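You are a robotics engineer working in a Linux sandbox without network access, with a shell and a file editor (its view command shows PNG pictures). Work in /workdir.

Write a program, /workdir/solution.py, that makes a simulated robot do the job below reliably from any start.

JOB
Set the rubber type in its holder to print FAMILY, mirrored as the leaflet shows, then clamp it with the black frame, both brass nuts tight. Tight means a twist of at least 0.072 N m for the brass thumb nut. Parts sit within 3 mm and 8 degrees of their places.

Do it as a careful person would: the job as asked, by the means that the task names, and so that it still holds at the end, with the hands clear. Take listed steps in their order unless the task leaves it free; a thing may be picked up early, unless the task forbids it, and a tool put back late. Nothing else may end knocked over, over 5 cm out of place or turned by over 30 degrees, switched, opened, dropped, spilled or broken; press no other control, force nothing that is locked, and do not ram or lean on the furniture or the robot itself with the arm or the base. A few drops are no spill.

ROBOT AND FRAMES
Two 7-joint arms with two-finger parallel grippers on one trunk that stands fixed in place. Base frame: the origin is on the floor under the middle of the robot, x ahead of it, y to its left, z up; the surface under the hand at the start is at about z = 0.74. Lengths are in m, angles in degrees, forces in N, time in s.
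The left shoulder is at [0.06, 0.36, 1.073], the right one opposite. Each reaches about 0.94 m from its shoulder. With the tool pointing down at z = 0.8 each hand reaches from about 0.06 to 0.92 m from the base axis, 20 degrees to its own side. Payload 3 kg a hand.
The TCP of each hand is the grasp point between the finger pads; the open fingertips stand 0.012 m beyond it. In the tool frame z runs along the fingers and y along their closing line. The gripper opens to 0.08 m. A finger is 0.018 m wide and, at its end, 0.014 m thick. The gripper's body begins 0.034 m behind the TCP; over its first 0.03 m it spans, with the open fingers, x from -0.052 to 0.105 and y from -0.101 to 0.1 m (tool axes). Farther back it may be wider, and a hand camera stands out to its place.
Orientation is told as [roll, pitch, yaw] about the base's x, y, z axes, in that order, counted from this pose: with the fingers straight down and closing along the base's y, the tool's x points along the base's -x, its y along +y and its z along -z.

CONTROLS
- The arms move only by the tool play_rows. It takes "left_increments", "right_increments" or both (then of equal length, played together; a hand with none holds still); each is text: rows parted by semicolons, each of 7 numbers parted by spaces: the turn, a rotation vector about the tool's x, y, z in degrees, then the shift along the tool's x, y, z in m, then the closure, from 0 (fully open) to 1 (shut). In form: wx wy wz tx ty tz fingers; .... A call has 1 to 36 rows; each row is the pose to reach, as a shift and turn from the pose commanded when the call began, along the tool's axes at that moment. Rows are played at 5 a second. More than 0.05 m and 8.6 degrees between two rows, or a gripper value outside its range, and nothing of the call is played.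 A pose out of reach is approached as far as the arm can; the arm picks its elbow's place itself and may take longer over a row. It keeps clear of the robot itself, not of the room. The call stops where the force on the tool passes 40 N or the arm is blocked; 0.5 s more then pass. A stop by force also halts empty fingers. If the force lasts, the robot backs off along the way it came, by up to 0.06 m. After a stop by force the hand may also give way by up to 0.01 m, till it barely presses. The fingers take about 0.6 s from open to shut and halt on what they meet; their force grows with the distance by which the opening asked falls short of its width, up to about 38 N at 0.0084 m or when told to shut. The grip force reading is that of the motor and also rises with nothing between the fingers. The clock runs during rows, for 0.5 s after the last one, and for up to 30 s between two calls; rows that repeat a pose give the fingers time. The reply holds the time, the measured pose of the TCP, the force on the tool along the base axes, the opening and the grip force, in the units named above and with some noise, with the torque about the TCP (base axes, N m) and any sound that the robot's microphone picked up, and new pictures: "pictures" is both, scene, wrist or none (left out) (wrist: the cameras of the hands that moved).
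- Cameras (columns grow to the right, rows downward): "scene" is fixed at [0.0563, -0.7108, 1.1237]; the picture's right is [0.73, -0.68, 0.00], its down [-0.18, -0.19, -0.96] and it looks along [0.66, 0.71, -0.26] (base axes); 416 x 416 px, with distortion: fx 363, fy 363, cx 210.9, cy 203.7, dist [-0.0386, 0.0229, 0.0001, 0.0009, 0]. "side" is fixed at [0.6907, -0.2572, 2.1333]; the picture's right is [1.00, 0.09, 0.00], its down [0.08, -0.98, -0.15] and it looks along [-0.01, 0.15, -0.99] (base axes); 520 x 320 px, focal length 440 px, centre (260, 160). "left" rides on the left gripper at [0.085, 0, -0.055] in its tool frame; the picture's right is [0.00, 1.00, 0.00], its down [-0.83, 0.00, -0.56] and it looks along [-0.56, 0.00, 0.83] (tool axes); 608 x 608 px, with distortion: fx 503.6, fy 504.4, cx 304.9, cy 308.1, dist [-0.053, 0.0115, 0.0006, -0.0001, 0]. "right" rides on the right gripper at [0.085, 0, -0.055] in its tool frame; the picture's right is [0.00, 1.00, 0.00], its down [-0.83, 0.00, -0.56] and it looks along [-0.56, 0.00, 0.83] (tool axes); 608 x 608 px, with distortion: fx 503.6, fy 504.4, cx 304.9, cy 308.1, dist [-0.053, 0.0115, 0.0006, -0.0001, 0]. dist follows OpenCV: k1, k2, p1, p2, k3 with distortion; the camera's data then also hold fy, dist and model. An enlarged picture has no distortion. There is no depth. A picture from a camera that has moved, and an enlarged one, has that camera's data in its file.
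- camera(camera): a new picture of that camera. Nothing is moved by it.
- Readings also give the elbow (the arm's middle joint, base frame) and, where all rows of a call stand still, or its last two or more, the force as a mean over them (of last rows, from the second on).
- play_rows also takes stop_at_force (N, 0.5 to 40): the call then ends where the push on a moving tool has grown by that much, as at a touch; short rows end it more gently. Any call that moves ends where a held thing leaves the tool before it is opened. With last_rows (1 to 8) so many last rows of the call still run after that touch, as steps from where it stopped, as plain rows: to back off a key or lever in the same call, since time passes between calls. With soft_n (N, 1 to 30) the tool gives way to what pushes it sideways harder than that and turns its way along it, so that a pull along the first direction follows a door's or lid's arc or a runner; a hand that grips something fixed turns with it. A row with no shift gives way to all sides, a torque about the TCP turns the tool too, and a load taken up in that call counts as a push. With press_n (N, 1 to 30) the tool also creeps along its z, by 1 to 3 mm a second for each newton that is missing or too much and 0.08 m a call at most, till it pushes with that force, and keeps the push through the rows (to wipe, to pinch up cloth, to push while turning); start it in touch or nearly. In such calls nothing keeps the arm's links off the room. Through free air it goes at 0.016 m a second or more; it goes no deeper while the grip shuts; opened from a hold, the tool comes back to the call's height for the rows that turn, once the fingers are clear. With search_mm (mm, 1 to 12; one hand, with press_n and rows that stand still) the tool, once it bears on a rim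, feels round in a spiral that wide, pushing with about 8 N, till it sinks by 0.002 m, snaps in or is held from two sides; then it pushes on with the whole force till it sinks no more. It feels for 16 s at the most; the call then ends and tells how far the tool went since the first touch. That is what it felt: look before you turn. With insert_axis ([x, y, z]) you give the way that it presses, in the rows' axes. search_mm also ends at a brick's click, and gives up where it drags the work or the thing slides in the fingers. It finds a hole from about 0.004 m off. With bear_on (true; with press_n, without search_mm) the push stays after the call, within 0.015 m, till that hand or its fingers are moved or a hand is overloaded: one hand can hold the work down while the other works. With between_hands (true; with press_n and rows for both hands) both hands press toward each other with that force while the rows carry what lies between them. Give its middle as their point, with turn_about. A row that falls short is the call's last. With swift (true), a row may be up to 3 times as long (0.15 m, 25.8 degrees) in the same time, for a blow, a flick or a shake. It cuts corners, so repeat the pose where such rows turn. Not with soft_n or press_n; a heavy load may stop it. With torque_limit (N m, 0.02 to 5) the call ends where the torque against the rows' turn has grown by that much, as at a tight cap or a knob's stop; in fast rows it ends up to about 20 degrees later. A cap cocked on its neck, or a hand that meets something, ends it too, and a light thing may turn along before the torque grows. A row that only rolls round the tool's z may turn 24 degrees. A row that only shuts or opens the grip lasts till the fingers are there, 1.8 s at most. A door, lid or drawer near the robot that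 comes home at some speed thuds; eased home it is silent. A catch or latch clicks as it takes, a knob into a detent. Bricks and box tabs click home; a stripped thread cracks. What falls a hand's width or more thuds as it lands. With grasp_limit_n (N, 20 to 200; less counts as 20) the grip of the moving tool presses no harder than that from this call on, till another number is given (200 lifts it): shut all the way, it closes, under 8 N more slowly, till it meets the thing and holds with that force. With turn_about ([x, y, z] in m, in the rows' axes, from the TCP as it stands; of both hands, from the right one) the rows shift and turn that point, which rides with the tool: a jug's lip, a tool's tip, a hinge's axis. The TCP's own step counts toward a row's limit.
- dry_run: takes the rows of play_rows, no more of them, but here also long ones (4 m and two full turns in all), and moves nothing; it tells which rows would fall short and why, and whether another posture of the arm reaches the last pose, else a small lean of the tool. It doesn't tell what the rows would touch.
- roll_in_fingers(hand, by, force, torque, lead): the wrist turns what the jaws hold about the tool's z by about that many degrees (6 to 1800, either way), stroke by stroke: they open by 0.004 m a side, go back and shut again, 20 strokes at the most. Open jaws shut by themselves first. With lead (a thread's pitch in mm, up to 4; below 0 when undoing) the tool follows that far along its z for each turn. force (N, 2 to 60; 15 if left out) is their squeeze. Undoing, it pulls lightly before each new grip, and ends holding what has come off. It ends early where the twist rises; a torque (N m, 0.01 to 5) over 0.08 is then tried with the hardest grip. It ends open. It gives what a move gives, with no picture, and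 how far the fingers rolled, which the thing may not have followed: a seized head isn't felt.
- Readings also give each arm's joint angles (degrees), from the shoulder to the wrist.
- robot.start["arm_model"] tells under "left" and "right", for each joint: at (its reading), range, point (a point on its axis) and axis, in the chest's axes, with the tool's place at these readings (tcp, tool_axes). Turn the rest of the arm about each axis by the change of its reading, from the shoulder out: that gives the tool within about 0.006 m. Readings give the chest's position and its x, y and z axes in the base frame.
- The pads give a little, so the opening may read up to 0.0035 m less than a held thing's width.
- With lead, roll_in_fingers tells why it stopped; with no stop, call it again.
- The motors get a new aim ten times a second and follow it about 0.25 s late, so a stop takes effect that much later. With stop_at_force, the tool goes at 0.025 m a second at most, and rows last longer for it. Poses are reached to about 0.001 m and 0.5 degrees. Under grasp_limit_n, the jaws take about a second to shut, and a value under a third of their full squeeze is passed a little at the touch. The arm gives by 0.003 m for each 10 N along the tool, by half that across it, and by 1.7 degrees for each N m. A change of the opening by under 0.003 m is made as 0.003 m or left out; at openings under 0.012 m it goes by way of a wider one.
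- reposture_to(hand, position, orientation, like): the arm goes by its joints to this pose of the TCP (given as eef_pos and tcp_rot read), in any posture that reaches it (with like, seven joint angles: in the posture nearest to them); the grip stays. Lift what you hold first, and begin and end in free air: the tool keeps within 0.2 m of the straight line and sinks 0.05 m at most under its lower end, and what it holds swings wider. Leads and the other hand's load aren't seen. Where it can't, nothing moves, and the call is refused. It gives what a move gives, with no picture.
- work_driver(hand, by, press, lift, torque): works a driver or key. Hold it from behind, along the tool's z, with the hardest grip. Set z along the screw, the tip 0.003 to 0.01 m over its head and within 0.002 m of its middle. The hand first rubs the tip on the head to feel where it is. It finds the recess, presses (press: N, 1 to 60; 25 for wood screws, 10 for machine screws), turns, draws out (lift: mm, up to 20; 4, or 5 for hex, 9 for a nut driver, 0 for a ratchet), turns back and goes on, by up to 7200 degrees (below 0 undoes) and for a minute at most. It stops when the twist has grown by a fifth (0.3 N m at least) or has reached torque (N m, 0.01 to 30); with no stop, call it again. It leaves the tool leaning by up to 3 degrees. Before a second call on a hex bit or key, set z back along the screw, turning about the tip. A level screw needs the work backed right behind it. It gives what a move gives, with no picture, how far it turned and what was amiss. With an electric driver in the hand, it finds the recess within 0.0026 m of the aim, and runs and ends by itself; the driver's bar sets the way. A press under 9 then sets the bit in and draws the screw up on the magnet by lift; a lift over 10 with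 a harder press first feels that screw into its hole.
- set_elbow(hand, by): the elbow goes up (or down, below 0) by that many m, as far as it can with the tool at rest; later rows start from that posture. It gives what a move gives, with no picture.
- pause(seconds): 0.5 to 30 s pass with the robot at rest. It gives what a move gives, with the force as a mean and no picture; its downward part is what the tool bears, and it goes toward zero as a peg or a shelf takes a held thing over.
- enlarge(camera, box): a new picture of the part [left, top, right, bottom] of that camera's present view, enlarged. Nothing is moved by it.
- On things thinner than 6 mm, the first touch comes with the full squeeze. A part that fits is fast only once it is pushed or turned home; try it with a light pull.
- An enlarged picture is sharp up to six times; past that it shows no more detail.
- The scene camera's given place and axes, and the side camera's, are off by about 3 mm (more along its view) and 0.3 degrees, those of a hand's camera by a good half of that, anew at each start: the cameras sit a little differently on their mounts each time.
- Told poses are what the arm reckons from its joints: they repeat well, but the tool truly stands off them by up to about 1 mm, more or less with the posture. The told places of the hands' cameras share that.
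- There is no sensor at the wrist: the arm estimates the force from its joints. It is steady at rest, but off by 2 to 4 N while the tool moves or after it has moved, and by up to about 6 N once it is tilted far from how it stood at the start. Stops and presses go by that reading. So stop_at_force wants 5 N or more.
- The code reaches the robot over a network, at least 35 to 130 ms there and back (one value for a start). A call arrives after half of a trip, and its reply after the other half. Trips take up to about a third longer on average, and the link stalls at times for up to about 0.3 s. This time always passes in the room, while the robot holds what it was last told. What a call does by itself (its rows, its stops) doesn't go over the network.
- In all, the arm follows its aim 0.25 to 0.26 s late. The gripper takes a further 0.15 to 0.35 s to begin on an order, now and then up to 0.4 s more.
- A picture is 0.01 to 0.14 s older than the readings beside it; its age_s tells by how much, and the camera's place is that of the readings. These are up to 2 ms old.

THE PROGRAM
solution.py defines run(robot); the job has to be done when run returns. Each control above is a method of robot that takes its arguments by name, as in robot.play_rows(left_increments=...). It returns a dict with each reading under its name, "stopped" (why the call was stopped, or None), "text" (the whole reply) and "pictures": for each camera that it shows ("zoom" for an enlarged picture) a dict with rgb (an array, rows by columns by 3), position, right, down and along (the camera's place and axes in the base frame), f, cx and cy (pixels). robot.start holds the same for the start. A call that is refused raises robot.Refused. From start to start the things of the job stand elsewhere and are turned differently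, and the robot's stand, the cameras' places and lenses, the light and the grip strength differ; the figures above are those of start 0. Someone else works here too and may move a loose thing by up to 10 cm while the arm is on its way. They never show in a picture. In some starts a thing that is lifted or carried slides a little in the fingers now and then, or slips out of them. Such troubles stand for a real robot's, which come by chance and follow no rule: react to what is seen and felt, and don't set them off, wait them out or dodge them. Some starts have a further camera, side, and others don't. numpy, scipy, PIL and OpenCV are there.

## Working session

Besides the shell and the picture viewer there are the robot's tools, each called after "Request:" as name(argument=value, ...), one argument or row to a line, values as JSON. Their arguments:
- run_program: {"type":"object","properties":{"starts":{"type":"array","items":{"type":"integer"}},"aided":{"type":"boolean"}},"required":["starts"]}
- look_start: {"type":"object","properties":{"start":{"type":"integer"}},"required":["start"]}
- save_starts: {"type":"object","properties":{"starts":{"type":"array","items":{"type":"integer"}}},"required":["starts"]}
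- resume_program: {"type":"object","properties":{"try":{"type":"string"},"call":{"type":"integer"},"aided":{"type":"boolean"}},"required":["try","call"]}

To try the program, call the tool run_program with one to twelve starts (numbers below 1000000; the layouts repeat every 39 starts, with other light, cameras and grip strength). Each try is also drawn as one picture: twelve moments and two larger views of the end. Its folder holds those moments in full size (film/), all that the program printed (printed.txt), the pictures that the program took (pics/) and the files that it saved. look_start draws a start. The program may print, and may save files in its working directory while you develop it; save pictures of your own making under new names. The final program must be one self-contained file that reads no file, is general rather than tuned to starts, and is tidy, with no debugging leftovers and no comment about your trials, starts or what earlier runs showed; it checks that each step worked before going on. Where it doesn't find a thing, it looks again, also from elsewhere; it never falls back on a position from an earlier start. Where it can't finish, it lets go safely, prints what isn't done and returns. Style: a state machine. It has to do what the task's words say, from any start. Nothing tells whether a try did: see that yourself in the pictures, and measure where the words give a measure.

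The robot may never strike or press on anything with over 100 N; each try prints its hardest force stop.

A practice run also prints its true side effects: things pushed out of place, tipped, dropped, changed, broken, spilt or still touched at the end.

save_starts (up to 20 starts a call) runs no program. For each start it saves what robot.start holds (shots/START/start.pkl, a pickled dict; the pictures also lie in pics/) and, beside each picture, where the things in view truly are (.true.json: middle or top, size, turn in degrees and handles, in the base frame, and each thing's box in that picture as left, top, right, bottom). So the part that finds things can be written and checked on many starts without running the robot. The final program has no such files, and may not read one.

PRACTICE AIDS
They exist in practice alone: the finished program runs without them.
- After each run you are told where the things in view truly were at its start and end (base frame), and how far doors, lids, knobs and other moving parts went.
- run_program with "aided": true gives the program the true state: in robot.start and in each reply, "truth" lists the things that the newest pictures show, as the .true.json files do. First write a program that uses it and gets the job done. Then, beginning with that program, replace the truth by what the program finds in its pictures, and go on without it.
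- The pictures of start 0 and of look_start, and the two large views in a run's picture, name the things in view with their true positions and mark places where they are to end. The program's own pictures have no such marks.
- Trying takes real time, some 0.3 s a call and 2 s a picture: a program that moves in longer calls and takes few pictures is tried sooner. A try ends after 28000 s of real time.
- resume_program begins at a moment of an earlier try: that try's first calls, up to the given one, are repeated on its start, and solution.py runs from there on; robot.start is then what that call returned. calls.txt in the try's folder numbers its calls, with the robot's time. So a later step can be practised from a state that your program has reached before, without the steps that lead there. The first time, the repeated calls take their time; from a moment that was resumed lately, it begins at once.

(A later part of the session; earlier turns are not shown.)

```bash
cd /workdir; cat src/g_job.py
```

```text
# ---------------------------------------------------------------- the job

TABLE = 0.74  # about; the true height is measured
TOUCH = 8.0  # N that count as a touch
TWISTS = (0.16, 0.16, 0.16, 0.16, 0.11)  # N m asked for in each run of strokes on a nut; tight is 0.072
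LEAD = 0.8  # mm for each turn of a nut
EMPTY = 6 * MM  # fingers that close further hold nothing
MOST_PICKS = 15  # for one home
MOST_TROUBLES = 25


class Trouble(Exception):
    """A move did not end as planned."""


class State(enum.Enum):
    (FIND_BENCH, SURVEY, CHOOSE, REACH, DRAG, LIFT, BRING, SET_DOWN, SEAT, SCREW, CONFIRM, RECHECK, REVIEW, RECOVER,
     FINISH) = range(15)


def expect_no(stop):
    if stop:
        raise Trouble(stop)


def backed(tool, distance):
    return tool @ pose(place=-distance * Z)


class Job:
    """The state machine: each state is the method of its name, and gives the next state."""

    def __init__(self, robot):
        self.refused = robot.Refused
        self.arms = [Arm(robot, 'left'), Arm(robot, 'right')]
        self.bench = Bench()
        self.holder_seen_by = {}
        self.part = self.hold = self.place = self.lost_at = None
        self.picks = self.troubles = 0
        self.reviewed = self.rechecked = False

    def run(self):
        state = State.FIND_BENCH
        while state is not None and self.troubles < MOST_TROUBLES + 5:
            try:
                state = getattr(self, state.name.lower())()
            except (Trouble, self.refused) as trouble:
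                print(f'{state.name}: {trouble}')
                self.troubles += 1
                state = State.RECOVER
        undone = [home.name for home in self.bench.free_homes()]
        print('Not in place: ' + ', '.join(undone) + '.' if undone else 'The type is set and clamped.')

    # ------------------------------------------------------------ moving

    @property
    def arm(self):
        """The arm at work; the other one waits aside."""
        return self.arms[0]

    def use(self, arm):
        """Changes arms. Their measures differ a little, so each goes on from the holder as it last saw it."""
        if arm is not self.arm:
            self.park()
            self.holder_seen_by[self.arm] = self.bench.holder
            self.arms.reverse()
            if self.holder_seen_by.get(arm) is not None:
                self.bench.move_holder(self.holder_seen_by[arm])

    def follow_route(self, goal):
        held = (self.part, self.hold) if self.hold is not None else ()
        expect_no(self.arm.play(self.bench.route(self.arm, goal, *held) + [goal]))
        if held and self.arm.opening < EMPTY:
            raise Trouble('the fingers are empty')

    def park(self):
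        """Takes the hand aside, where the arm can return to its easiest posture; a part is kept over the table."""
        rest = self.arm.rest if self.hold is None else pose(DOWN, self.bench.board[:3, 3] + [-0.18, 0, 0.13])
        self.follow_route(rest)
        if self.arm.strain > 20:
            expect_no(self.arm.unwind(rest))

    def travel(self, goal):
        """Takes the hand to a pose through free air."""
        for attempt in range(3):
            if attempt == 2 or (self.hold is None and self.arm.strain > 60):
                self.park()
            self.follow_route(goal)
            distance, twist = gap(self.arm.pose, goal)
            if distance < 5 * MM and twist < 2:
                return
        raise Trouble('the arm fell short of its goal')

    def feel(self, goal, stride=5 * MM):
        """Moves gently in a straight line; tells whether the hand touched something on the way."""
        stopped = self.arm.move(goal, stride, stop_at_force=TOUCH)
        if stopped and 'as much as was asked' not in stopped:
            raise Trouble(stopped)
        return bool(stopped)

    def withdraw(self, way):
        expect_no(self.arm.move(shifted(self.arm.pose, HOVER * way), 12 * MM))

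    def let_go(self):
        """Opens the fingers a little and draws them back along themselves."""
        self.part.pose, self.hold = self.arm.pose @ self.hold, None
        self.arm.grip(self.arm.opening + 11 * MM)
        self.withdraw(-self.arm.pose[:3, 2])

    def put_on_table(self):
        """Puts the part on the free table, as upright as the hand can turn it."""
        bench, arm, part = self.bench, self.arm, self.part
        tool = bench.best_set_down(arm, part, self.hold)
        self.travel(shifted(tool, HOVER * Z))
        self.measure_hold(arm.view())
        tool = bench.best_set_down(arm, part, self.hold)
        distance, twist = gap(arm.pose, shifted(tool, HOVER * Z))
        if distance > 20 * MM or twist > 15:
            self.travel(shifted(tool, HOVER * Z))
        if not self.feel(shifted(tool, 20 * MM * Z)):
            self.feel(tool, 3 * MM)
        self.let_go()

    def height_over_home(self):
        return (self.arm.pose @ self.hold)[2, 3] - (self.bench.holder @ self.place[1])[2, 3]

    # ------------------------------------------------------------ looking

    def stand_to_see(self, target, distance, yaws, pitch=0.0):
        """Takes the better placed hand to a pose that sees a point for each yaw, and yields at each."""
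        ways = list(itertools.product((1, 1.25, 1.5, 1.8), (0, -12), (1, 0.5)))
        plans = []
        for arm in self.arms:
            cost, stations = 3 * (arm is not self.arm), []
            for yaw in sorted(yaws, key=lambda yaw: abs(yaw - lean_and_yaw(arm.pose[:3, :3])[1])):
                tools = np.array([looking_at(target, far * distance, share * yaw, pitch + lean) for far, lean, share in ways])
                good = arm.chain.ease(tools) > 10
                if self.bench.board is not None:
                    good &= clearance(tools, hand_solids(FULL_OPENING), self.bench.obstacles()) > 15 * MM
                cost += good.argmax() if good.any() else 100
                stations += list(tools[good][:1])
            plans.append((cost + 40 * max(0, -arm.sign * target[1] - 0.1), arm, stations))
        _, arm, stations = min(plans, key=lambda plan: plan[0])
        self.use(arm)
        arm.closure = 0.0
        for station in stations:
            self.travel(station)
            yield

    def look(self, target, distance, yaws, pitch=0.0, width=None):
        """Pictures of a point, one for each yaw of the hand that can be had; enlarged if a width is given."""
        return [self.arm.view(*(target, width) if width else ()) for _ in self.stand_to_see(target, distance, yaws, pitch)]

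    def inspect(self, spot, reach=24 * MM):
        """Looks closely at a spot, and notes the nut or piece of type that is there."""
        screens = self.bench.part_solids(margin=MM) + [(self.bench.holder, grown(HOLDER.solids, -MM))]
        views = [view.behind(screens) for view in self.look(spot, 0.2, (-35, 35), width=0.065 + 2 * reach)]
        part = identify(views, spot, reach, self.bench.can_rest) if views else None
        if type(part) not in self.bench.missing():
            return None
        self.bench.add(part)
        return part

    def find_frame(self, views):
        """Finds the frame in wide pictures, and measures it from nearer."""
        centre = self.bench.board[:3, 3] - (HOLDER_HEIGHT - 4 * MM) * Z
        turns = [turn(Z, yaw) for yaw in range(0, 180, 3)]
        guesses = sweep(FRAME, views, turns, centre, 0.3, 3.5 * MM, keep=5)
        rough, agreement = best_fit(FRAME, views, guesses, reaches=(6, 4, 3, 2, 1), doubt=(10, 10, 6, 4, 4, 5))
        if agreement > 0.5:
            near = self.look(rough[:3, 3], 0.3, (-30, 30), 8)
            placing, agreement = fit(FRAME, near, rough, (4, 2, 1.3, 1, 0.7), (10, 10, 6, 4, 4, 5))
            if agreement > 0.65:
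                self.bench.add(Frame(placing))

    def search(self, views):
        """Finds the missing parts in wide pictures: each spot that looks like a small thing gets a close look."""
        bench = self.bench
        if Frame in bench.missing():
            self.find_frame(views)
        clutter = Clutter(views, level_grid(bench.board[:3, 3] - 7 * MM * Z, 2 * MM, 230)[60:350])
        clutter.hide([(bench.leaflet @ SLOPE, EASEL), (bench.holder, grown(HOLDER.solids, 4 * MM))]
                     + bench.part_solids(margin=4 * MM))
        tried = np.zeros(clutter.grid.shape[:2], bool)
        for _ in range(14):
            scores = np.where(tried, 0, clutter.scores())
            if not {Type, Nut} & set(bench.missing()) or scores.max() < 0.36:
                break
            spot = clutter.grid[np.unravel_index(scores.argmax(), scores.shape)]
            part = self.inspect(spot)
            if part is None:
                tried |= np.linalg.norm(clutter.grid - spot, axis=2) < 20 * MM
            else:
                clutter.hide([(part.pose, grown(part.shape.solids, 4 * MM))])

    def measure_hold(self, view):
        """Measures how the part sits in the fingers; tells whether it could."""
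        part, tool = self.part, view.tool
        placing, agreement = fit(part.shape, [view], tool @ self.hold, (-4, 2, 1.3, 1, 0.7, 0.5, 0.4),
                                 (3, 1, 1.5, 1, 6, 1), tool[:3, :3])
        if agreement < 0.75:
            slides = [pose(turn(Y, pitch) @ turn(Z, yaw), depth * MM * Z) for pitch in range(-60, 61, 15)
                      for yaw, depth in ((0, 0), (0, 7), (0, 14), (-35, 0), (35, 0), (90, 0))]
            guesses = [tool @ slide @ self.hold for slide in slides]
            placing, agreement = best_fit(part.shape, [view], guesses + [placing], reaches=(-6, 3, 2, 1.3, 1, 0.7, 0.5),
                                          doubt=(8, 2, 6, 15, 15, 15), axes=tool[:3, :3])
        if agreement < 0.55:
            return False
        self.hold, part.pose = inverse(tool) @ placing, placing
        return True

    def seems_home(self, part, views):
        """Whether the part is in its home, by these pictures or else by closer ones from two sides."""
        if self.bench.is_home(part, views):
            return True
        views = self.look(part.centre, 0.24 + part.shape.radius, (-35, 35))
        return self.bench.measure_holder(views) and self.bench.is_home(part, views)

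    def lose(self, near):
        """Forgets the part at hand, which is not where it was thought to be."""
        self.bench.parts.remove(self.part)
        self.part, self.hold = None, None
        self.lost_at = np.array([*near[:2], np.clip(near[2], self.bench.table + 15 * MM, self.bench.table + 40 * MM)])
        return State.SURVEY

    def look_again(self, reach=16 * MM):
        """Measures the part at hand anew after it was put down or may have been pushed."""
        old = self.part
        state = self.lose(old.centre)
        part = None if isinstance(old, Frame) else self.inspect(self.lost_at, reach)
        if part is None:
            return state
        part.failed_grasps = old.failed_grasps
        return State.CHOOSE

    # ------------------------------------------------------------ states

    def find_bench(self):
        """Finds the holder, and the leaflet that stands behind it."""
        bench = self.bench
        turns = [turn(Z, yaw) for yaw in range(-120, -59, 3)]
        self.arms.sort(key=lambda arm: arm.sign)
        for arm in self.arms:
            expect_no(arm.unwind(arm.rest))
        for x, y in ((0.66, -0.05), (0.66, 0.15), (0.66, -0.25), (0.52, -0.05)):
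            centre = np.array([x, y, TABLE + BOARD_HEIGHT + HOLDER_HEIGHT])
            views = self.look(centre, 0.47, (0,), 22)
            guesses = sweep(HOLDER, views, turns, centre, 0.2, 2.5 * MM, keep=3)
            holder, agreement = best_fit(HOLDER, views, guesses, reaches=(5, 3, 2, 1), doubt=(10, 10, 8, 0.03, 0.03, 5))
            if agreement < 0.6:
                continue
            near = self.look(holder[:3, 3] + 0.04 * X, 0.3, (-40, 40), 8)
            holder, _ = fit(HOLDER, near, holder, (4, 2, 1, 0.5, 0.5), (10, 10, 5, 0.03, 0.03, 5))
            centre = carry(holder, [0, 0.23, 0.025])
            views = self.look(centre - 0.06 * X, 0.45, (0,))
            yaws = [turn(Z, yaw) @ holder[:3, :3] for yaw in np.arange(-9, 9.1, 1.5)]
            guesses = sweep(LEAFLET, views, yaws, centre, 0.13, 3 * MM, keep=4)
            leaflet, agreement = best_fit(LEAFLET, views + near, guesses, reaches=(5, 3, 2), doubt=(10, 10, 0.3, 0.1, 0.1, 3))
            if agreement > 0.45:
                bench.board, bench.holder, bench.leaflet = holder, holder, leaflet
                return State.SURVEY
        print('The holder and the leaflet were not found.')
        return State.FINISH

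    def survey(self):
        """Finds what is missing: near where it was lost, all over the board, farther out, and on the holder."""
        bench = self.bench
        middle = bench.board[:3, 3] - 10 * MM * Z
        rounds = [[(middle + [0.07, 0, 0], 0.42, (0,), 14), (middle + [0.05, -0.2, 0], 0.42, (-5, 35), 14),
                   (middle + [0.05, 0.2, 0], 0.42, (-35, 5), 14)],
                  [(middle + [x, y, 0], 0.4, (-30, 30), 14) for y in (0.28, 0, -0.28) for x in (0.1, -0.14)]]
        if self.lost_at is not None:
            rounds.insert(0, [(self.lost_at, 0.34, (-30, 30), 14)])
        for stations in rounds:
            self.search([view for station in stations for view in self.look(*station)])
            if self.lost_at is not None and bench.missing():
                self.inspect(self.lost_at + 10 * MM * Z)
            self.lost_at = None
            if not bench.missing():
                return State.CHOOSE
        for z, x in itertools.product((14 * MM, 36 * MM), np.linspace(-0.11, 0.11, 6)):
            if {Type, Nut} & set(bench.missing()):
                self.inspect(carry(bench.holder, [x, 0, z]))
        if bench.missing():
            print('Not every part was found.')
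        return State.CHOOSE

    def choose(self):
        """Picks out the part for the next free home; failing that, a piece whose letter is in doubt."""
        homes = self.bench.free_homes()
        if not homes:
            return State.REVIEW if self.rechecked else State.RECHECK
        if homes[0].name == 'frame' and not self.reviewed:
            return State.REVIEW
        loose = [part for part in self.bench.parts if part.home is None]
        names = [part.name for part in self.bench.parts]
        parts = [part for part in loose if part.name == homes[0].name]
        parts = parts or [part for part in loose if part.name is None]
        parts = parts or [part for part in loose if isinstance(part, Type) and names.count(part.name) > 1]
        self.picks += 1 if parts else MOST_PICKS // 2
        if self.picks > MOST_PICKS:
            return State.FINISH
        if not parts:
            return State.SURVEY
        self.part = parts[0]
        return State.REACH

    def reach(self):
        """Sets the open fingers round the part, after a last look from just over it."""
        bench, part = self.bench, self.part
        grasp = bench.best_grasp(part, self.arms)
        if grasp is None:
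            return State.DRAG
        self.use(grasp.arm)
        arm, local = self.arm, inverse(part.pose) @ grasp.pose
        arm.closure = 1 - grasp.opening / FULL_OPENING
        part.failed_grasps.append(grasp.pose)
        place = bench.best_seat(arm, part, inverse(local))
        if isinstance(part, Frame) and place:
            self.travel(shifted(bench.holder @ place[1] @ local, 35 * MM * Z))
            bench.measure_holder([arm.view()])
        self.travel(backed(grasp.pose, HOVER))
        view = arm.view() if isinstance(part, Frame) else arm.view(part.centre, 0.07)
        placing, agreement = fit(part.shape, [view.behind(bench.part_solids(part))], part.pose,
                                 (-5, 2, 1.3, 1, 0.7, 0.5), (3, 3, 0.3, 0.3, 0.3, 3))
        if agreement < 0.5 or gap(placing, part.pose)[0] > 8 * MM:
            return self.lose(part.centre)
        part.pose = placing
        if isinstance(part, Type) and part.read_anew(view):
            return State.CHOOSE
        tool = placing @ local
        if self.feel(backed(tool, 0.6 * HOVER)) or self.feel(tool):
            if gap(arm.pose, tool)[0] > 3 * MM:
                arm.move(backed(tool, HOVER), 12 * MM)
                return self.look_again()
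            arm.move(backed(arm.pose, 1.5 * MM))
        return State.SCREW if part.home else State.LIFT

    def drag(self):
        """Slides a part that is hemmed in to where there is more room, with the fingertips on its top."""
        plan = None if self.part.threaded else self.bench.best_drag(self.part, self.arms)
        if plan:
            arm, tool, way = plan
            self.use(arm)
            arm.closure = 1.0
            self.travel(shifted(tool, HOVER * Z))
            if self.feel(shifted(tool, 10 * MM * Z)) or self.feel(shifted(tool, -6 * MM * Z), 2 * MM):
                arm.move(shifted(arm.pose, way), 3 * MM, press_n=6)
                self.part.pose = shifted(self.part.pose, 0.8 * way)
            self.withdraw(Z)
        return self.look_again(24 * MM)

    def lift(self):
        """Grips the part and lifts it; a nut that sits wrongly on a stud is unscrewed first."""
        arm, part = self.arm, self.part
        for _ in range(4 if part.threaded else 0):
            if arm.call('roll_in_fingers', hand=arm.side, by=-1800, lead=-LEAD):
                part.pose, part.threaded = pose(place=arm.pose[:3, 3] - 14 * MM * Z), False
                break
        arm.grip(0)
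        if arm.opening < EMPTY:
            self.withdraw(Z)
            return self.lose(part.centre)
        self.hold = part.squared(inverse(arm.pose) @ part.pose)[0]
        part.failed_grasps = []
        self.withdraw(Z)
        return State.BRING

    def bring(self):
        """Takes the part over its home and measures both there; where the hold does not allow that, it is put down."""
        bench, arm, part = self.bench, self.arm, self.part
        for _ in range(3):
            self.place = bench.best_seat(arm, part, self.hold)
            if self.place is None or part.name != bench.free_homes()[0].name:
                break
            hover = shifted(bench.holder @ self.place[1] @ inverse(self.hold), HOVER * Z)
            self.travel(hover)
            view = arm.view()
            if not self.measure_hold(view) or not (isinstance(part, Frame) or bench.measure_holder([view])):
                break
            distance, twist = gap(arm.pose @ self.hold, shifted(bench.holder @ self.place[1], HOVER * Z))
            if part.suits(self.hold) and distance < 8 * MM and twist < 8:
                return State.SEAT
        return State.SET_DOWN

    def set_down(self):
        """Puts the part down to grip it anew."""
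        self.put_on_table()
        if isinstance(self.part, Frame):
            self.part.level(np.array([self.bench.table]))
            return State.CHOOSE
        return self.look_again()

    def seat(self):
        """Lowers the part into its home in stages; where it bears on a rim, it feels round for the way in."""
        arm, part = self.arm, self.part
        goal = self.bench.holder @ self.place[1] @ inverse(self.hold)
        for height in part.STAGES:
            if self.feel(shifted(goal, height * MM * Z), 5 * MM if height > 0 else 2 * MM):
                break
        for _ in range(3):
            height = self.height_over_home()
            if height < part.SEATED * MM:
                break
            stopped = arm.play([arm.pose] * 5, press_n=TOUCH, search_mm=2.5, insert_axis=(-arm.pose[2, :3]).round(3).tolist())
            if arm.opening < EMPTY:
                raise Trouble(stopped)
            if height - self.height_over_home() < 1.5 * MM:
                break
        if self.height_over_home() > part.SEATED * MM:
            self.withdraw(Z)
            self.picks += 1
            return State.BRING if self.picks % 3 else State.SET_DOWN
        if isinstance(part, Nut):
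            return State.SCREW
        self.let_go()
        return State.CONFIRM

    def screw(self):
        """Runs the nut down its stud until the twist is well over what counts as tight."""
        arm, part = self.arm, self.part
        self.hold = None
        part.pose, part.threaded = self.bench.holder @ self.place[1], True
        for torque in TWISTS:
            stopped = arm.call('roll_in_fingers', hand=arm.side, by=1800, lead=LEAD, torque=torque)
            if stopped:
                break
        arm.closure = 1 - arm.opening / FULL_OPENING
        self.withdraw(Z)
        if stopped and 'rose to the torque' in stopped:
            return State.CONFIRM
        return self.look_again()

    def confirm(self):
        """Checks in a picture that the part is in its home."""
        bench, part = self.bench, self.part
        part.home, part.pose = self.place[0], bench.holder @ self.place[1]
        view = self.arm.view()
        bench.measure_holder([view])
        if not self.seems_home(part, [view]):
            return self.look_again()
        self.picks = 0
        print(f'{part.name} is in its place.')
        return State.CHOOSE

    def recheck(self):
        """Goes back to the first nut, in case tightening the second has eased it."""
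        self.rechecked = True
        self.part = next(part for part in self.bench.parts if isinstance(part, Nut) and part is not self.part)
        self.place = self.part.home, self.part.home.pose
        return State.REACH

    def review(self):
        """Looks the whole stamp over: before it is clamped, when a fault can still be put right, and at the end."""
        bench = self.bench
        views = self.look(bench.holder[:3, 3], 0.27, (-25, 25), 14)
        bench.measure_holder(views)
        faults = [part for part in bench.parts if part.home is not None and not self.seems_home(part, views)]
        for self.part in faults:
            print(f'{self.part.name} is no longer in its place.')
            self.lose(self.part.centre)
        if self.rechecked:
            return State.FINISH
        self.reviewed = True
        return State.SURVEY if faults else State.CHOOSE

    def recover(self):
        """After a move that was stopped: gets the hand clear, and finds out what it still holds."""
        arm, place = self.arm, self.arm.pose[:3, 3]
        arm.play([arm.pose] * 3)
        if self.bench.board is not None and place[2] < self.bench.table + 0.1:
            arm.move(shifted(arm.pose, HOVER * Z), 12 * MM)
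        if self.hold is not None and arm.opening < EMPTY:
            self.lose(place)
        if self.troubles >= MOST_TROUBLES:
            return State.FINISH
        if self.hold is not None:
            return State.BRING if self.troubles % 3 else State.SET_DOWN
        if self.bench.board is None:
            return State.FIND_BENCH
        return State.SURVEY if self.bench.missing() else State.CHOOSE

    def finish(self):
        """Puts down what is still held, and takes the hand away."""
        if self.hold is not None:
            self.put_on_table()
        self.park()


def run(robot):
    Job(robot).run()
```

```bash
cd /workdir; ls runs/024_start58 | head -30; grep -n "" runs/024_start58/log.txt | awk -F: '$1>0' | sed -n '/== lift t75/,/== survey t1208/p' | cut -c1-220 | head -150
```

```text
calls.txt
film
film.png
fits.pkl
log.txt
pics
printed.txt
s000.pkl
s010.pkl
s059.pkl
s063.pkl
s065.pkl
s067.pkl
s073.pkl
s074.pkl
s078.pkl
s080.pkl
s082.pkl
s088.pkl
s089.pkl
s091.pkl
s095.pkl
s097.pkl
s108.pkl
s112.pkl
s114.pkl
s116.pkl
s122.pkl
s123.pkl
s128.pkl
342:== lift t750 call284 cpu106
343:== bring t752 call286 cpu106
344:   fit measure_hold NUT v[78] q0.88 d[1.2,-0.7,-1.] r[1.,1.6,0.]
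345:  hold True nut [-1.6,0.,14.2] up [-0.028,-0.001,-1.] open 0.0201
346:   best measure_holder v[78] q0.71 at [0.6637,0.029,0.7623]
347:   fit measure_holder STUDS v[78] q0.74 d[0.,-0.1,0.] r[0.,0.,0.]
348:== seat t757 call288 cpu106
349:   feel False err[0.4,-0.3,0.3] rot[0.36,-0.31,0.29] F[0.7, 0.1, 1.1]
350:   feel False err[0.1,0.,0.4] rot[0.36,-0.31,0.29] F[2.0, 0.3, 0.7]
351:   feel False err[-0.1,0.1,0.3] rot[0.36,-0.31,0.29] F[2.4, 0.2, 2.4]
352:   feel True err[0.6,0.3,4.] rot[0.27,-0.26,0.38] F[0.8, -0.7, 2.5]
353:   call play_rows search -> stopped in row 5 (left hand): it sank and bears again, or is held from two sides; the commanded pose is now the measured one  [0.6625,0.1424,0.791] open 0.0198 F [3.5, -0.2, 0.5] T [0.04, 
354:== set_down t771 call294 cpu106
355:  setdown [0.4941,0.0156,0.7543] y-30 p-2 r0 tilt 0
356:   fit measure_hold NUT v[79] q0.80 d[-0.8,0.4,-0.6] r[-0.7,-0.2,0.]
357:  hold True nut [-0.6,-0.1,14.9] up [-0.019,0.007,-1.] open 0.0198
358:  setdown [0.495,0.0152,0.755] y-30 p-1 r0 tilt 0
359:   feel True err[-0.3,0.6,13.6] rot[-0.39,0.12,0.09] F[1.1, -0.2, -3.1]
360:== survey t783 call303 cpu116
361:   DRIFT [0.5,-0.2,0.7]
362:   DRIFT [0.2,-0.4,0.6]
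363:   DRIFT [0.,-0.1,0.6]
364:   DRIFT [0.5,-0.2,0.4]
365:   DRIFT [0.1,0.,0.6]
366:   DRIFT [0.3,-0.2,0.7]
367:  add nut [0.7014,-0.1622,0.7547] tilt81 yaw122
368:== choose t1196 call432 cpu363
369:== reach t1196 call432 cpu363
370:  grasp nut [0.7014,-0.1622,0.7547] tilt81 yaw122 -> right c6.7 [0.7014,-0.1622,0.7627] y-85 p0 r0 w31
371:   fit reach NUT v[145] q0.46 d[1.2,5.3,0.] r[0.,0.,-0.6]
372:== survey t1208 call434 cpu364
```

```bash
cd /workdir; cat src/f_things.py; cat dev/hooks.py
```

```text
# ---------------------------------------------------------------- the parts

PITCHES = (-27, -18, -9, 0, 12, 24, 35, 46)


class Part:
    """A loose thing of the job. A hold is its pose in the frame of the tool that grips it.

    FACES    directions of the faces that the pads can lie on
    UPS      directions that point up when it rests on something level
    LEVEL    a tilt under so many degrees is taken for noise
    SETTLES  let go within so many degrees of upright, it drops onto its foot
    DEPTH    so many mm higher than its grip point it can still be gripped well
    ASKEW    so many degrees from its final turn it may be put down for a new grip
    STAGES   the heights in mm over its home by which it is lowered
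    SEATED   under this height in mm it is in its home or, for a nut, on the thread
    """

    FACES = np.array([X, -X, Y, -Y, Z, -Z])

    def __init__(self, placing):
        self.pose = placing
        self.home, self.threaded = None, False
        self.failed_grasps = []

    @property
    def centre(self):
        return carry(self.pose, self.shape.middle)

    def level(self, heights):
        """Takes the noise out of the pose of a part that rests on one of its faces, at one of these heights."""
        ups = self.UPS @ self.pose[:3, :3].T
        up = ups[ups[:, 2].argmax()]
        if angle(up, Z) < self.LEVEL:
            self.pose = turned_about(self.pose, swing(up, Z), self.shape.middle)
            rise = min(heights - carry(self.pose, self.shape.corners)[:, 2].min(), key=abs)
            self.pose = shifted(self.pose, Z * rise * (abs(rise) < 3 * MM))

    def squared(self, hold):
        """The hold once the pads have turned the nearest face onto themselves, and by how many degrees they do."""
        faces = self.FACES @ hold[:3, :3].T
        face = faces[faces[:, 1].argmax()]
        hold = turned_about(hold, swing(face, Y), self.shape.middle)
        return shifted(hold, -Y * carry(hold, self.shape.middle)[1]), angle(face, Y)

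    def best_rest(self, hold):
        """How to put the part down from a hold so that it ends most nearly upright: a cost and the hand's pitch."""
        ups = self.UPS @ hold[:3, :3].T
        pitch = np.arctan2(ups[:, 0], -ups[:, 2]).clip(*np.radians([PITCHES[0], PITCHES[-1]]))
        tilt = angle(ups, np.c_[np.sin(pitch), 0 * pitch, -np.cos(pitch)])
        tilt /= np.where(self.UPS[:, 2] == 1, self.SETTLES, 22)
        cost = 6 * np.round(angle(self.UPS, Z) / 90) + 2 * tilt ** 2 + 20 * (tilt > 1)
        return cost.min(), math.degrees(pitch[cost.argmin()])

    def grasps(self):
        """Tool poses to grip it at, square to its faces and all round, with the opening that each needs."""
        lines = {(yaw, 0) for yaw in range(0, 360, 10)}
        for x, y, z in self.FACES @ self.pose[:3, :3].T:
            if abs(z) < 0.7:
                lines |= {(round(math.degrees(math.atan2(-x, y))) % 360, round(share * math.degrees(math.asin(z))))
                          for share in (1, 0.5, 0)}
        for yaw, roll in lines:
            up = hand_turn(yaw, 0, roll).T @ self.pose[:3, 2]
            square = round(np.clip(math.degrees(math.atan2(-up[0], -up[2])), PITCHES[0], PITCHES[-1]))
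            for pitch in {*PITCHES, square}:
                axes = hand_turn(yaw, pitch, roll)
                local = self.pose[:3, :3].T @ axes
                point = self.grip_point(local)
                width = 2 * abs((self.shape.corners - point) @ local[:, 1]).max()
                yield pose(axes, carry(self.pose, point)), width + (4 if width > 31 * MM else 9) * MM

    def seats(self, homes):
        """For each free home, all the poses in the holder's frame in which the part fills it."""
        return [(home, home.pose @ pose(turn(Z, yaw))) for home in homes if home.name == self.name for yaw in self.yaws]


class Type(Part):
    UPS = np.array([Z, X, -X, turn(X, 101) @ Z, turn(X, -101) @ Z, -Z])
    LEVEL, SETTLES, DEPTH, ASKEW = 5, 33, 7, 90
    STAGES, SEATED = (26, 15, 8.5, -1.5), 2

    def __init__(self, placing, letter):
        super().__init__(placing)
        self.name = letter

    @property
    def shape(self):
        return TYPES.get(self.name, TYPE)

    @property
    def yaws(self):
        return (0, 180) if self.name == 'I' else (0,)

    def read_anew(self, view):
        """Reads the letter in a further picture; tells whether that changed what is known of it."""
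        letter, upright = read_letter([view], self.pose)
        if letter is None or (letter == self.name and gap(upright, self.pose)[1] < 90):
            return False
        self.name, self.pose, self.failed_grasps = letter, upright, []
        return True

    def grip_point(self, axes):
        """A point high enough for the pads to keep off the flange."""
        return Z * max(8.7 + 12 * abs(axes[2, 2]) + 9 * abs(axes[2, 0]), 18) * MM * (1 - 0.2 * axes[2, 1] ** 2)

    def suits(self, hold):
        x, _, z = inverse(hold)[:3, 3]
        return abs(hold[1, 1]) > 0.99 and angle(hold[:3, 2], -Z) < 13 and abs(x) < 5 * MM and 17 * MM < z < 32 * MM


class Nut(Part):
    RIM = [turn(Z, yaw) @ X for yaw in range(0, 360, 15)]
    FACES = UPS = np.array([Z, -Z, *RIM])
    LEVEL, SETTLES, DEPTH, ASKEW = 7, 40, 2, 90
    STAGES, SEATED = (26, 16, 9.5, 2), 5.6
    name, shape, yaws = 'nut', NUT, range(0, 360, 30)

    def grip_point(self, axes):
        return NUT.middle - 8 * MM * axes[:, 2]

    def grasps(self):
        """On a stud it is only gripped from straight above."""
        return [(tool, opening) for tool, opening in super().grasps() if not self.threaded or angle(tool[:3, 2], -Z) < 1]

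    def squared(self, hold):
        """A nut has no flats: its own y is first set as near the closing line as can be."""
        return super().squared(hold @ pose(turn(Z, math.degrees(math.atan2(-hold[1, 0], hold[1, 1])))))

    def suits(self, hold):
        return angle(hold[:3, 2], -Z) < 5 and abs(hold[0, 3]) < 2.5 * MM and 11 * MM < hold[2, 3] < 20 * MM


class Frame(Part):
    UPS = np.array([Z])
    LEVEL, SETTLES, DEPTH, ASKEW = 2, 22, 2, 25
    STAGES, SEATED = (35, 27, 17, -1.5), 2
    name, shape, yaws = 'frame', FRAME, (0, 180)

    def grasps(self):
        """Across its width, where the camera sees a hole, or by an end, with one finger in the window."""
        for yaw, pitch in itertools.product((0, 90, 180, 270), (-20, -10, 0, 10, 20)):
            axes = hand_turn(yaw, pitch)
            height = (1.3 + 12 * math.cos(math.radians(pitch)) + 9 * abs(math.sin(math.radians(pitch)))) * MM
            aside = (height - 3 * MM) * axes[:, 2] / axes[2, 2] * (1, 1, 0)
            for along in (-101.6, 101.6) if yaw % 180 else (40 * np.sign(axes[0, 0]), 0):
                yield self.pose @ pose(axes, along * MM * X + height * Z + aside), 60 * MM

    def squared(self, hold):
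        return hold, 0.0

    def suits(self, hold):
        return abs(hold[1, 1]) > 0.99 and angle(hold[:3, 2], -Z) < 6 and -60 * MM < hold[0, 3] < -28 * MM


Home = namedtuple('Home', 'name pose')
HOMES = [Home(letter, pose(place=((2.5 - index) * PITCH, 0, -POCKET_DEPTH))) for index, letter in enumerate(WORD)]
HOMES += [Home('frame', pose(place=(0, 0, FLANGE_HEIGHT - POCKET_DEPTH)))]
HOMES += [Home('nut', pose(place=(x, 0, FLANGE_HEIGHT - POCKET_DEPTH + FRAME_HEIGHT))) for x in (STUD_X, -STUD_X)]


def identify(views, spot, reach, can_rest):
    """The nut or piece of type that close pictures show near a spot; None if they show neither."""

    def credible(shape, placing, tolerance):
        """A few straight lines would pass for a nut that leans so that every picture has it edge-on."""
        facing = max(abs(unit(view.eye - placing[:3, 3]) @ placing[:3, 2]) for view in views)
        edge_on = shape is PLAIN_NUT and facing < 0.3 and abs(placing[2, 2]) > 0.2
        return not edge_on and can_rest(shape, placing, tolerance)

    def best(shape, turns, lowest, count):
        guesses = sweep(shape, views, turns, spot, reach, 1.2 * MM, (lowest + np.arange(0, 25, 3)) * MM, 10 * count)
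        guesses = itertools.islice((guess for guess in guesses if credible(shape, guess, 9 * MM)), count)
        fits = [fit(shape, views, guess, hidden=0.35) for guess in guesses]
        return max((found for found in fits if credible(shape, found[0], 4.5 * MM)), key=lambda found: found[1], default=(None, 0))

    nut, as_nut = best(PLAIN_NUT, NUT_TURNS, -18, 6)
    block, as_block = None, 0.0
    for turns in (USUAL_TYPE_TURNS, OTHER_TYPE_TURNS):
        if as_nut < 0.8 and as_block < 0.75:
            block, as_block = max((block, as_block), best(TYPE, turns, -12, 8), key=lambda found: found[1])
    if max(as_nut, as_block) < 0.62:
        return None
    if as_block > as_nut:
        letter, block = read_letter(views, block)
        return Type(fit(TYPES.get(letter, TYPE), views, block, (1.3, 1, 0.7, 0.5))[0], letter)
    over = turned_about(nut, turn(nut[:3, 0], 180), NUT.middle)
    top, bottom = ring_strength(views, nut), ring_strength(views, over)
    evidence = (0 if top is None else top - 0.45) - (0 if bottom is None else bottom - 0.45)
    return Nut(nut if evidence >= 0 else over)


# ---------------------------------------------------------------- the bench and plans on it

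Grasp = namedtuple('Grasp', 'cost arm pose opening')
HOVER = 45 * MM


class Bench:
    """What is known of the table and the things on it. The board's pose is that of the holder as first seen."""

    def __init__(self):
        self.board = self.holder = self.leaflet = None
        self.parts = []

    @property
    def table(self):
        return self.board[2, 3] - HOLDER_HEIGHT - BOARD_HEIGHT

    def add(self, part):
        part.level(self.table + np.array([0, BOARD_HEIGHT]))
        x, y, z = carry(inverse(self.holder), part.centre)
        part.threaded = isinstance(part, Nut) and math.hypot(abs(x) - STUD_X, y) < 4 * MM and z > 0
        self.parts.append(part)

    def move_holder(self, holder):
        """Notes a new pose of the holder, and of all that is in it."""
        for part in self.parts:
            if part.home is not None:
                part.pose = holder @ inverse(self.holder) @ part.pose
        self.holder = holder

    def stamp(self):
        """The shape of the holder with all the parts that are in their homes."""
        edges, cores = [HOLDER.edges], []
        for part in self.parts:
            if part.home is not None:
                place = part.home.pose[:3, 3]
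                moved = part.shape.edges + np.r_[place, np.zeros(12)]
                edges.append(moved[moved[:, 2] > 0])
                cores += [core + place for core in part.shape.cores]
        return Shape(edges, HOLDER.solids, cores)

    def measure_holder(self, views):
        """Notes where close pictures show the holder, which has some play; tells whether they do."""
        loose = [(part.pose, grown(part.shape.solids, 0.6 * MM)) for part in self.parts if part.home is None]
        guesses = [self.holder @ pose(place=along * MM * X) for along in (0, -1.5, 1.5, -3, 3, -4.5, 4.5)]
        holder, agreement = best_fit(self.stamp(), [view.behind(loose) for view in views], guesses, toll=10,
                                     reaches=(3, 1.3, 1, 0.7, 0.5), doubt=(0.7, 3, 1, 0.03, 0.03, 0.7), axes=self.holder[:3, :3])
        if agreement < 0.4:
            return False
        self.move_holder(holder)
        if any(isinstance(part, Frame) and part.home for part in self.parts):
            shape, screens, doubt = STUDS, loose, (0.7, 0.7, 0.05, 0.01, 0.01, 0.01)
            screens += [(part.pose, part.shape.solids) for part in self.parts if not isinstance(part, Frame)]
        else:
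            shape, screens, doubt = HOLDER, self.part_solids(margin=0.6 * MM), (0.7, 0.7, 0.5, 0.03, 0.03, 0.3)
        self.move_holder(fit(shape, [view.behind(screens) for view in views], holder, (1, 0.7, 0.5), doubt)[0])
        return True

    def is_home(self, part, views):
        """Whether pictures show the part where its home is."""
        screens = self.part_solids(part, -0.3 * MM) + [(self.holder, grown(HOLDER.solids, -0.3 * MM))]
        placing, agreement = fit(part.shape, [view.behind(screens) for view in views], part.pose, (2, 1.3, 1, 0.7, 0.5),
                                 (1.5, 1.5, 1.5 if len(views) == 1 else 0.3, 1.5, 1.5, 3))
        distance, twist = gap(placing, part.pose)
        return agreement > 0.45 and distance < 2.7 * MM and twist < 7

    def missing(self):
        """The kinds of part of which too few are known."""
        return [kind for kind, count in ((Type, len(WORD)), (Frame, 1), (Nut, 2))
                if sum(isinstance(part, kind) for part in self.parts) < count]

    def free_homes(self):
        return [home for home in HOMES if not any(part.home is home for part in self.parts)]

    def part_solids(self, but=None, margin=0.0):
        return [(part.pose, grown(part.shape.solids, margin)) for part in self.parts if part is not but]

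    def obstacles(self, but=None):
        """All that stands on the table and the board."""
        easel = [] if self.leaflet is None else [(self.leaflet @ SLOPE, EASEL)]
        return [(self.holder, HOLDER.solids)] + easel + self.part_solids(but)

    def can_rest(self, shape, placing, tolerance):
        """Whether a thing in this pose would lie on something, and not in anything."""
        solid = [(self.board, GROUND), (self.holder, HOLDER_CORE), (self.leaflet @ SLOPE, grown(EASEL, -4 * MM))]
        points = np.repeat(np.vstack([shape.edges[::2, :3], shape.middle])[:, None], 2, 1)
        sunk = clearance(placing[None], points, solid + self.part_solids())[0]
        return sunk > -tolerance and min(sunk, clearance(placing[None], points, [(self.holder, HOLDER.solids)])[0]) < tolerance

    def route(self, arm, goal, part=None, hold=None):
        """Poses that lead a hand, and the part that it holds, to a goal: up, over all low things, and down."""
        if self.board is None:
            return arm.path([arm.pose, goal])[0]
        bodies = [(np.eye(4), hand_solids(arm.opening))] + ([(hold, part.shape.solids)] if part else [])
        corners = np.vstack([carry(frame, corners_of(solids)) for frame, solids in bodies])
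        routes = []
        for back, rise in itertools.product((0.25, 0.13, 0.06, -0.03), (0.06, 0.09, 0.14)):
            ends = [shifted(end, [min(0, self.board[0, 3] + back - end[0, 3]), 0,
                                  max(0, self.table + rise - carry(end, corners)[:, 2].min())]) for end in (arm.pose, goal)]
            up, over, down = arm.path([arm.pose, *ends, goal])
            poses = np.array([*ends, *over])
            room = min(min(clearance(poses @ frame, solids, self.obstacles(part)).min() for frame, solids in bodies),
                       min(carry(step, corners)[:, 2].min() for step in poses) - self.table - 0.045)
            routes.append((min(room, 8 * MM) - 4 * MM * (arm.chain.ease(poses[::2]).min() < 0), up + over + down))
            if routes[-1][0] == 8 * MM:
                break
        return max(routes, key=lambda route: route[0])[1]

    def best_seat(self, arm, part, hold):
        """The free home that an arm fills most easily from a hold, and the part's pose there; None if it can't."""
        seats = part.seats(self.free_homes()) if part.suits(hold) else []
        if not seats:
            return None
        tools = self.holder @ np.array([seat for _, seat in seats]) @ inverse(hold)
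        ease = np.minimum(arm.chain.ease(tools), arm.chain.ease([shifted(tool, HOVER * Z) for tool in tools]))
        wrist = arm.chain.solve(tools)[0][:, 6]
        return seats[(ease - abs(wrist) / 10).argmax()] if ease.max() > 8 else None

    def best_grasp(self, part, arms):
        """The grasp that is clear of all else, within reach, and leaves least to do before the part is home."""
        options, direct = [], {}
        for tool, opening in part.grasps():
            hold, skew = part.squared(inverse(tool) @ part.pose)
            cost = (skew / 10) ** 2 + (angle(tool[:3, 2], -Z) / 45) ** 2
            cost += sum(8 * (gap(tool, failed)[1] < 20) for failed in part.failed_grasps)
            detour = 5 + part.best_rest(hold)[0]
            for arm in arms:
                key = arm.side, *np.round(hold[:3, :3].ravel() * 4)
                if part.suits(hold) and key not in direct:
                    direct[key] = self.best_seat(arm, part, hold) is not None
                ahead = 0 if part.suits(hold) and direct[key] and skew < 8 else detour
                options.append(Grasp(cost + ahead + 0.3 * (arm is not arms[0]), arm, tool, opening))
        options.sort(key=lambda grasp: grasp.cost)
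        best = None
        while options and (best is None or options[0].cost < best.cost):
            batch, options = options[:150], options[150:]
            for arm in arms:
                for grasp in self.workable(part, [grasp for grasp in batch if grasp.arm is arm]):
                    best = grasp if best is None or grasp.cost < best.cost else best
        return best

    def workable(self, part, grasps):
        """Those of one arm's grasps that can be made, lifted clear of the ground, at a cost for what is tight."""
        if not grasps:
            return []
        tools = np.array([grasp.pose for grasp in grasps])
        solids = np.array([hand_solids(grasp.opening) for grasp in grasps])
        lift = np.zeros(len(grasps))
        for _ in range(8):
            low = clearance(tools, solids, [(self.board, GROUND)]) < 1.2 * MM
            tools[low, 2, 3] += MM
            lift += low
        way = [tools @ pose(place=-share * HOVER * Z) for share in (0, 0.3, 0.6, 1)]
        room = np.min([clearance(poses, solids, self.obstacles(part)) for poses in way], 0)
        room[low | (clearance(way[1], solids, [(self.board, GROUND)]) < 1.2 * MM)] = -1
        free = np.flatnonzero(room > 1 * MM)
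        if not len(free):
            return []
        chain = grasps[0].arm.chain
        ease = np.minimum(chain.ease(tools[free]), chain.ease(way[-1][free]))
        costs = 4 * (1 - room[free] / 7 / MM).clip(0) ** 2 + 4 * (1 - ease / 20).clip(0) ** 2
        costs += (lift[free] / part.DEPTH) ** 2
        return [grasps[index]._replace(cost=grasps[index].cost + cost, pose=tools[index])
                for index, cost, easy in zip(free, costs, ease > 4) if easy]

    def way_to_room(self, part, arms):
        """The level shift that takes a part past its neighbours to where it can best be gripped."""
        start, others = part.pose, self.obstacles(part) + [(self.board, GROUND[1:])]
        ways = []
        for length, yaw in itertools.product((20, 45, 70), range(0, 360, 10)):
            way = length * MM * turn(Z, yaw) @ X
            poses = np.array([shifted(start, share * way) for share in np.linspace(0, 1, 9)])
            rooms = np.array([clearance(poses, part.shape.solids, [other]) for other in others]) / MM
            squeeze = (rooms[:, :1].clip(None, 0) - rooms).max()
            ways.append((squeeze + length / 100 - rooms[:-1, -1].clip(None, 40).sum() / 20, way))
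        costs = []
        for cost, way in sorted(ways, key=lambda entry: entry[0])[:20]:
            part.pose = shifted(start, way)
            grasp = self.best_grasp(part, arms)
            costs.append((cost + (grasp.cost / 4 if grasp else 12), way))
        part.pose = start
        return min(costs, key=lambda entry: entry[0])[1]

    def best_drag(self, part, arms):
        """For a part that is hemmed in: an arm, its pose with the shut fingertips on the part, and the way to more room."""
        way, others = self.way_to_room(part, arms), self.obstacles(part)
        top = np.array([*part.centre[:2] - 4 * MM * unit(way[:2]), carry(part.pose, part.shape.corners)[:, 2].max()])
        turns = [hand_turn(yaw, pitch) for pitch in (0, -15, 15) for yaw in range(0, 360, 15)]
        tools = np.array([pose(axes, top - 12 * MM * axes[:, 2]) for axes in turns])
        room = np.min([clearance([shifted(tool, shift) for tool in tools], hand_solids(0), others) for shift in (0, way)], 0)
        for arm in arms:
            good = (room > 2 * MM) & (arm.chain.ease(tools) > 15)
            if good.any():
                return arm, tools[np.argmax(good + room.clip(0, 6 * MM))], way
        return None

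    def best_set_down(self, arm, part, hold):
        """The tool pose at which to let go of a part on the free table in front of the board."""
        pitch = part.best_rest(hold)[1]
        solids = hand_solids(min(arm.opening + 12 * MM, FULL_OPENING))
        corners = np.vstack([carry(hold, part.shape.corners), corners_of(grown(solids, 0.7 * MM))])
        tools, costs = [], []
        for yaw in range(0, 360, 15):
            axes = hand_turn(yaw, pitch)
            height = self.table - (corners @ axes[2]).min()
            askew = min(angle(axes @ hold[:3, 1], self.holder[:3, :3] @ turn(Z, way) @ Y) for way in part.yaws)
            for back, aside in itertools.product((0.17, 0.22), (0, 0.07, -0.07, 0.14, -0.14)):
                place = np.array([self.board[0, 3] - back, self.board[1, 3] / 2 + aside, 0]) - axes @ carry(hold, part.shape.middle)
                tools.append(pose(axes, [*place[:2], height]))
                distance, twist = gap(arm.pose, tools[-1])
                costs.append((askew / part.ASKEW) ** 2 + 25 * back + 5 * abs(aside) + 2 * distance + twist / 250)
        tools = np.array(tools)
        others = self.obstacles(part) + [(self.board, GROUND[1:])]
        room = np.minimum(clearance(tools, solids, others), clearance(tools @ hold, part.shape.solids, others) - 25 * MM)
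        ease = arm.chain.ease(tools)
        costs = costs + 4 * (1 - room / 20 / MM).clip(0) ** 2 + 4 * (1 - ease / 25).clip(0) ** 2
        return tools[(costs + 100 * (room < 3 * MM) + 100 * (ease < 5)).argmin()]


# ======== practice hooks
import pickle as _pk, time as _tm, sys as _sys, traceback as _tb
import builtins as _bi
def print(*a):
    with open('log.txt', 'a') as _o: _bi.print(*a, file=_o)
    if _sys._getframe(1).f_code.co_name in ('run', 'review', 'survey', 'find_bench'): _bi.print(*a)
_G = dict(n=0, truth={}, job=None, fits=[])
def _f(a, k=1): return np.array2string(np.round(np.asarray(a, float), k) + 0.0, separator=',', max_line_width=200).replace(' ', '')
def _wrap(cls, name, after):
    old = getattr(cls, name)
    def new(self, *a, **k):
        r = old(self, *a, **k); after(self, r, *a, **k); return r
    setattr(cls, name, new)
_vi = View.__init__
def _view_init(self, picture, arm):
    _vi(self, picture, arm); _G['n'] += 1; self.no = _G['n']
    d = {k: v for k, v in picture.items() if k != 'rgb'}
    if gap(self.tool, arm.pose)[0] > 0.6 * MM: print('   DRIFT', _f(1000 * (self.tool - arm.pose)[:3, 3]))
    d.update(png=cv2.imencode('.png', picture['rgb'])[1], side=arm.side, opening=arm.opening, mount=arm.mount, t=arm.reply['t'])
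    _pk.dump(d, open(f'v{self.no:03d}.pkl', 'wb'))
View.__init__ = _view_init
_fit = fit
def fit(shape, views, guess, *a, **k):
    r = _fit(shape, views, guess, *a, **k)
    who = _sys._getframe(1).f_code.co_name
    name = [n for n, s in dict(PADS=PADS, TYPE=TYPE, NUT=NUT, PLAIN_NUT=PLAIN_NUT, FRAME=FRAME, HOLDER=HOLDER, STUDS=STUDS, LEAFLET=LEAFLET, **TYPES).items() if s is shape] + ['STAMP']; name = name[0]
    if who not in ('<genexpr>', 'best_fit', '<listcomp>', 'best', 'read_letter', 'ring_strength'):
        print(f'   fit {who} {name} v{[v.no for v in views]} q{r[1]:.2f} d{_f(1000 * (carry(r[0], shape.middle) - carry(guess, shape.middle)))} r{_f(turn_of(r[0][:3, :3] @ guess[:3, :3].T))}')
        _G['fits'].append(dict(who=who, name=name, views=[v.no for v in views], screens=[v.screens for v in views], guess=guess, pose=r[0], q=r[1], a=a, k=k))
    return r
_bf = best_fit
def best_fit(shape, views, guesses, **k):
    r = _bf(shape, views, guesses, **k)
    print(f'   best {_sys._getframe(1).f_code.co_name} v{[v.no for v in views]} q{r[1]:.2f} at {_f(carry(r[0], shape.middle), 4)}')
    return r
def _pp(p): return f'{p.name} {_f(p.centre, 4)} tilt{angle(p.pose[:3, 2], Z):.0f} yaw{math.degrees(math.atan2(p.pose[1, 0], p.pose[0, 0])):.0f}'
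_wrap(Bench, 'add', lambda s, r, p: print('  add', _pp(p)))
def _tp(T):
    R = T[:3, :3]; y = R[:, 1]; yaw = math.degrees(math.atan2(-y[0], y[1])); roll = math.degrees(math.asin(y[2]))
    M = (turn(Z, yaw) @ turn(X, roll)).T @ R @ DOWN
    return f'{_f(T[:3, 3], 4)} y{yaw:.0f} p{math.degrees(math.atan2(M[0, 2], M[0, 0])):.0f} r{roll:.0f}'
_wrap(Bench, 'best_grasp', lambda s, r, p, arms: _sys._getframe(2).f_code.co_name == 'reach' and print('  grasp', _pp(p), '->', r and f'{r.arm.side} c{r.cost:.1f} {_tp(r.pose)} w{r.opening * 1000:.0f}'))
_wrap(Bench, 'best_drag', lambda s, r, p, arms: print('  grasp drag', r and (r[0].side, _tp(r[1]), _f(r[2] * 1000))))
_wrap(Bench, 'best_set_down', lambda s, r, arm, p, hold: print('  setdown', _tp(r), 'tilt', round(angle((r @ hold)[:3, 2], Z))))
_wrap(Job, 'measure_hold', lambda s, r, v: print('  hold', r, s.part.name, _f(1000 * inverse(s.hold)[:3, 3]), 'up', _f(s.hold[:3, 2], 3), 'open', s.arm.opening))
def _felt(s, r, goal, *a):
    print(f'   feel {r} err{_f(1000 * (s.arm.pose - goal)[:3, 3])} rot{_f(turn_of(s.arm.pose[:3, :3] @ goal[:3, :3].T), 2)} F{s.arm.reply[s.arm.side + "_force"]}')
_wrap(Job, 'feel', _felt)
def _trav(s, r, goal):
    a = s.arm; j = np.array(a.reply[a.side + '_joint angles']); q = a.chain.solve([a.pose])[0][0]
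    if abs(j - q).max() > 25 or abs(j[6]) > 140: print('   posture', a.side, _tp(a.pose), _f(j, 0), 'ik', _f(q, 0), 'elbow', a.reply[a.side + '_elbow'])
_wrap(Job, 'travel', _trav)
def _called(s, r, control, **k):
    if control != 'play_rows' or 'search_mm' in k or (r and 'as was asked' not in r):
        print('   call', control, 'search' * ('search_mm' in k), '->', r, s.reply.get('fingers rolled', ''), _f(s.pose[:3, 3], 4), 'open', s.opening, 'F', s.reply[s.side + '_force'], 'T', s.reply[s.side + '_torque'])
_wrap(Arm, 'call', _called)
def _state(name):
    old = getattr(Job, name)
    def new(self):
        print(f'== {name} t{self.arm.reply["t"]:.0f} call{_G["robot"].n} cpu{_tm.process_time():.0f}')
        _pk.dump(dict(state=name, n=_G['n'], bench=self.bench.__dict__ | dict(parts=[(type(p).__name__, p.__dict__ | dict(home=[h is p.home for h in HOMES])) for p in self.bench.parts]),
                      part=self.bench.parts.index(self.part) if self.part in self.bench.parts else None, hold=self.hold,
                      place=self.place and ([h is self.place[0] for h in HOMES].index(True), self.place[1]), lost_at=self.lost_at,
                      flags=(self.reviewed, self.rechecked), arms=[(a.side, a.mount, a.offset, a.closure) for a in self.arms], start=_G['start']), open(f's{_G["robot"].n:03d}.pkl', 'wb'))
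        return old(self)
    setattr(Job, name, new)
for _s in State: _state(_s.name.lower())
class _Count:
    def __init__(s, robot): s.r, s.n, s.start, s.Refused = robot, 0, robot.start, robot.Refused
    def __getattr__(s, name):
        def call(**k):
            r = getattr(s.r, name)(**k); s.n += 1; return r
        return call
def run(robot):
    robot = _G['robot'] = _Count(robot)
    saved = _pk.load(open(RESUME, 'rb')) if RESUME else None
    now = robot.start
    if saved: robot.start = saved['start']; robot.n = int(RESUME[-7:-4]); _G['n'] = saved['n']
    _G['start'] = {k: v for k, v in robot.start.items() if k != 'pictures'} | dict(pictures={k: dict(v, rgb=np.zeros((608, 1, 1), np.uint8)) for k, v in robot.start['pictures'].items()})
    job = Job(robot)
    if saved:
        job.arms.sort(key=lambda a: a.side != saved['arms'][0][0])
        for a, (_, m, o, c) in zip(job.arms, saved['arms']): a.mount, a.closure = m, c
        rep = now if 'left_eef_pos' in now else robot.pause(seconds=0.5)
        for a in job.arms: a.reply = rep; a.aim = a.pose
        job.bench.__dict__.update(saved['bench']); parts = []
        for kind, d in saved['bench']['parts']:
            p = globals()[kind](*([None, None] if kind == 'Type' else [None])); p.__dict__.update(d); p.home = HOMES[d['home'].index(True)] if True in d['home'] else None; parts.append(p)
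        job.bench.parts = parts; job.part = None if saved['part'] is None else parts[saved['part']]
        job.reviewed, job.rechecked = saved.get('flags', (False, False))
        job.hold, job.lost_at = saved['hold'], saved['lost_at']; job.place = saved['place'] and (HOMES[saved['place'][0]], saved['place'][1])
        first = [getattr(job, saved['state'].replace('carry', 'bring'))]; fb = job.find_bench
        job.find_bench = lambda: (first.pop() if first else fb)()
    try:
        job.run()
    except Exception:
        print(_tb.format_exc())
    finally:
        _pk.dump(_G['fits'], open('fits.pkl', 'wb'))
    print('end t', job.arm.reply['t'], 'views', _G['n'], 'troubles', job.troubles)
```

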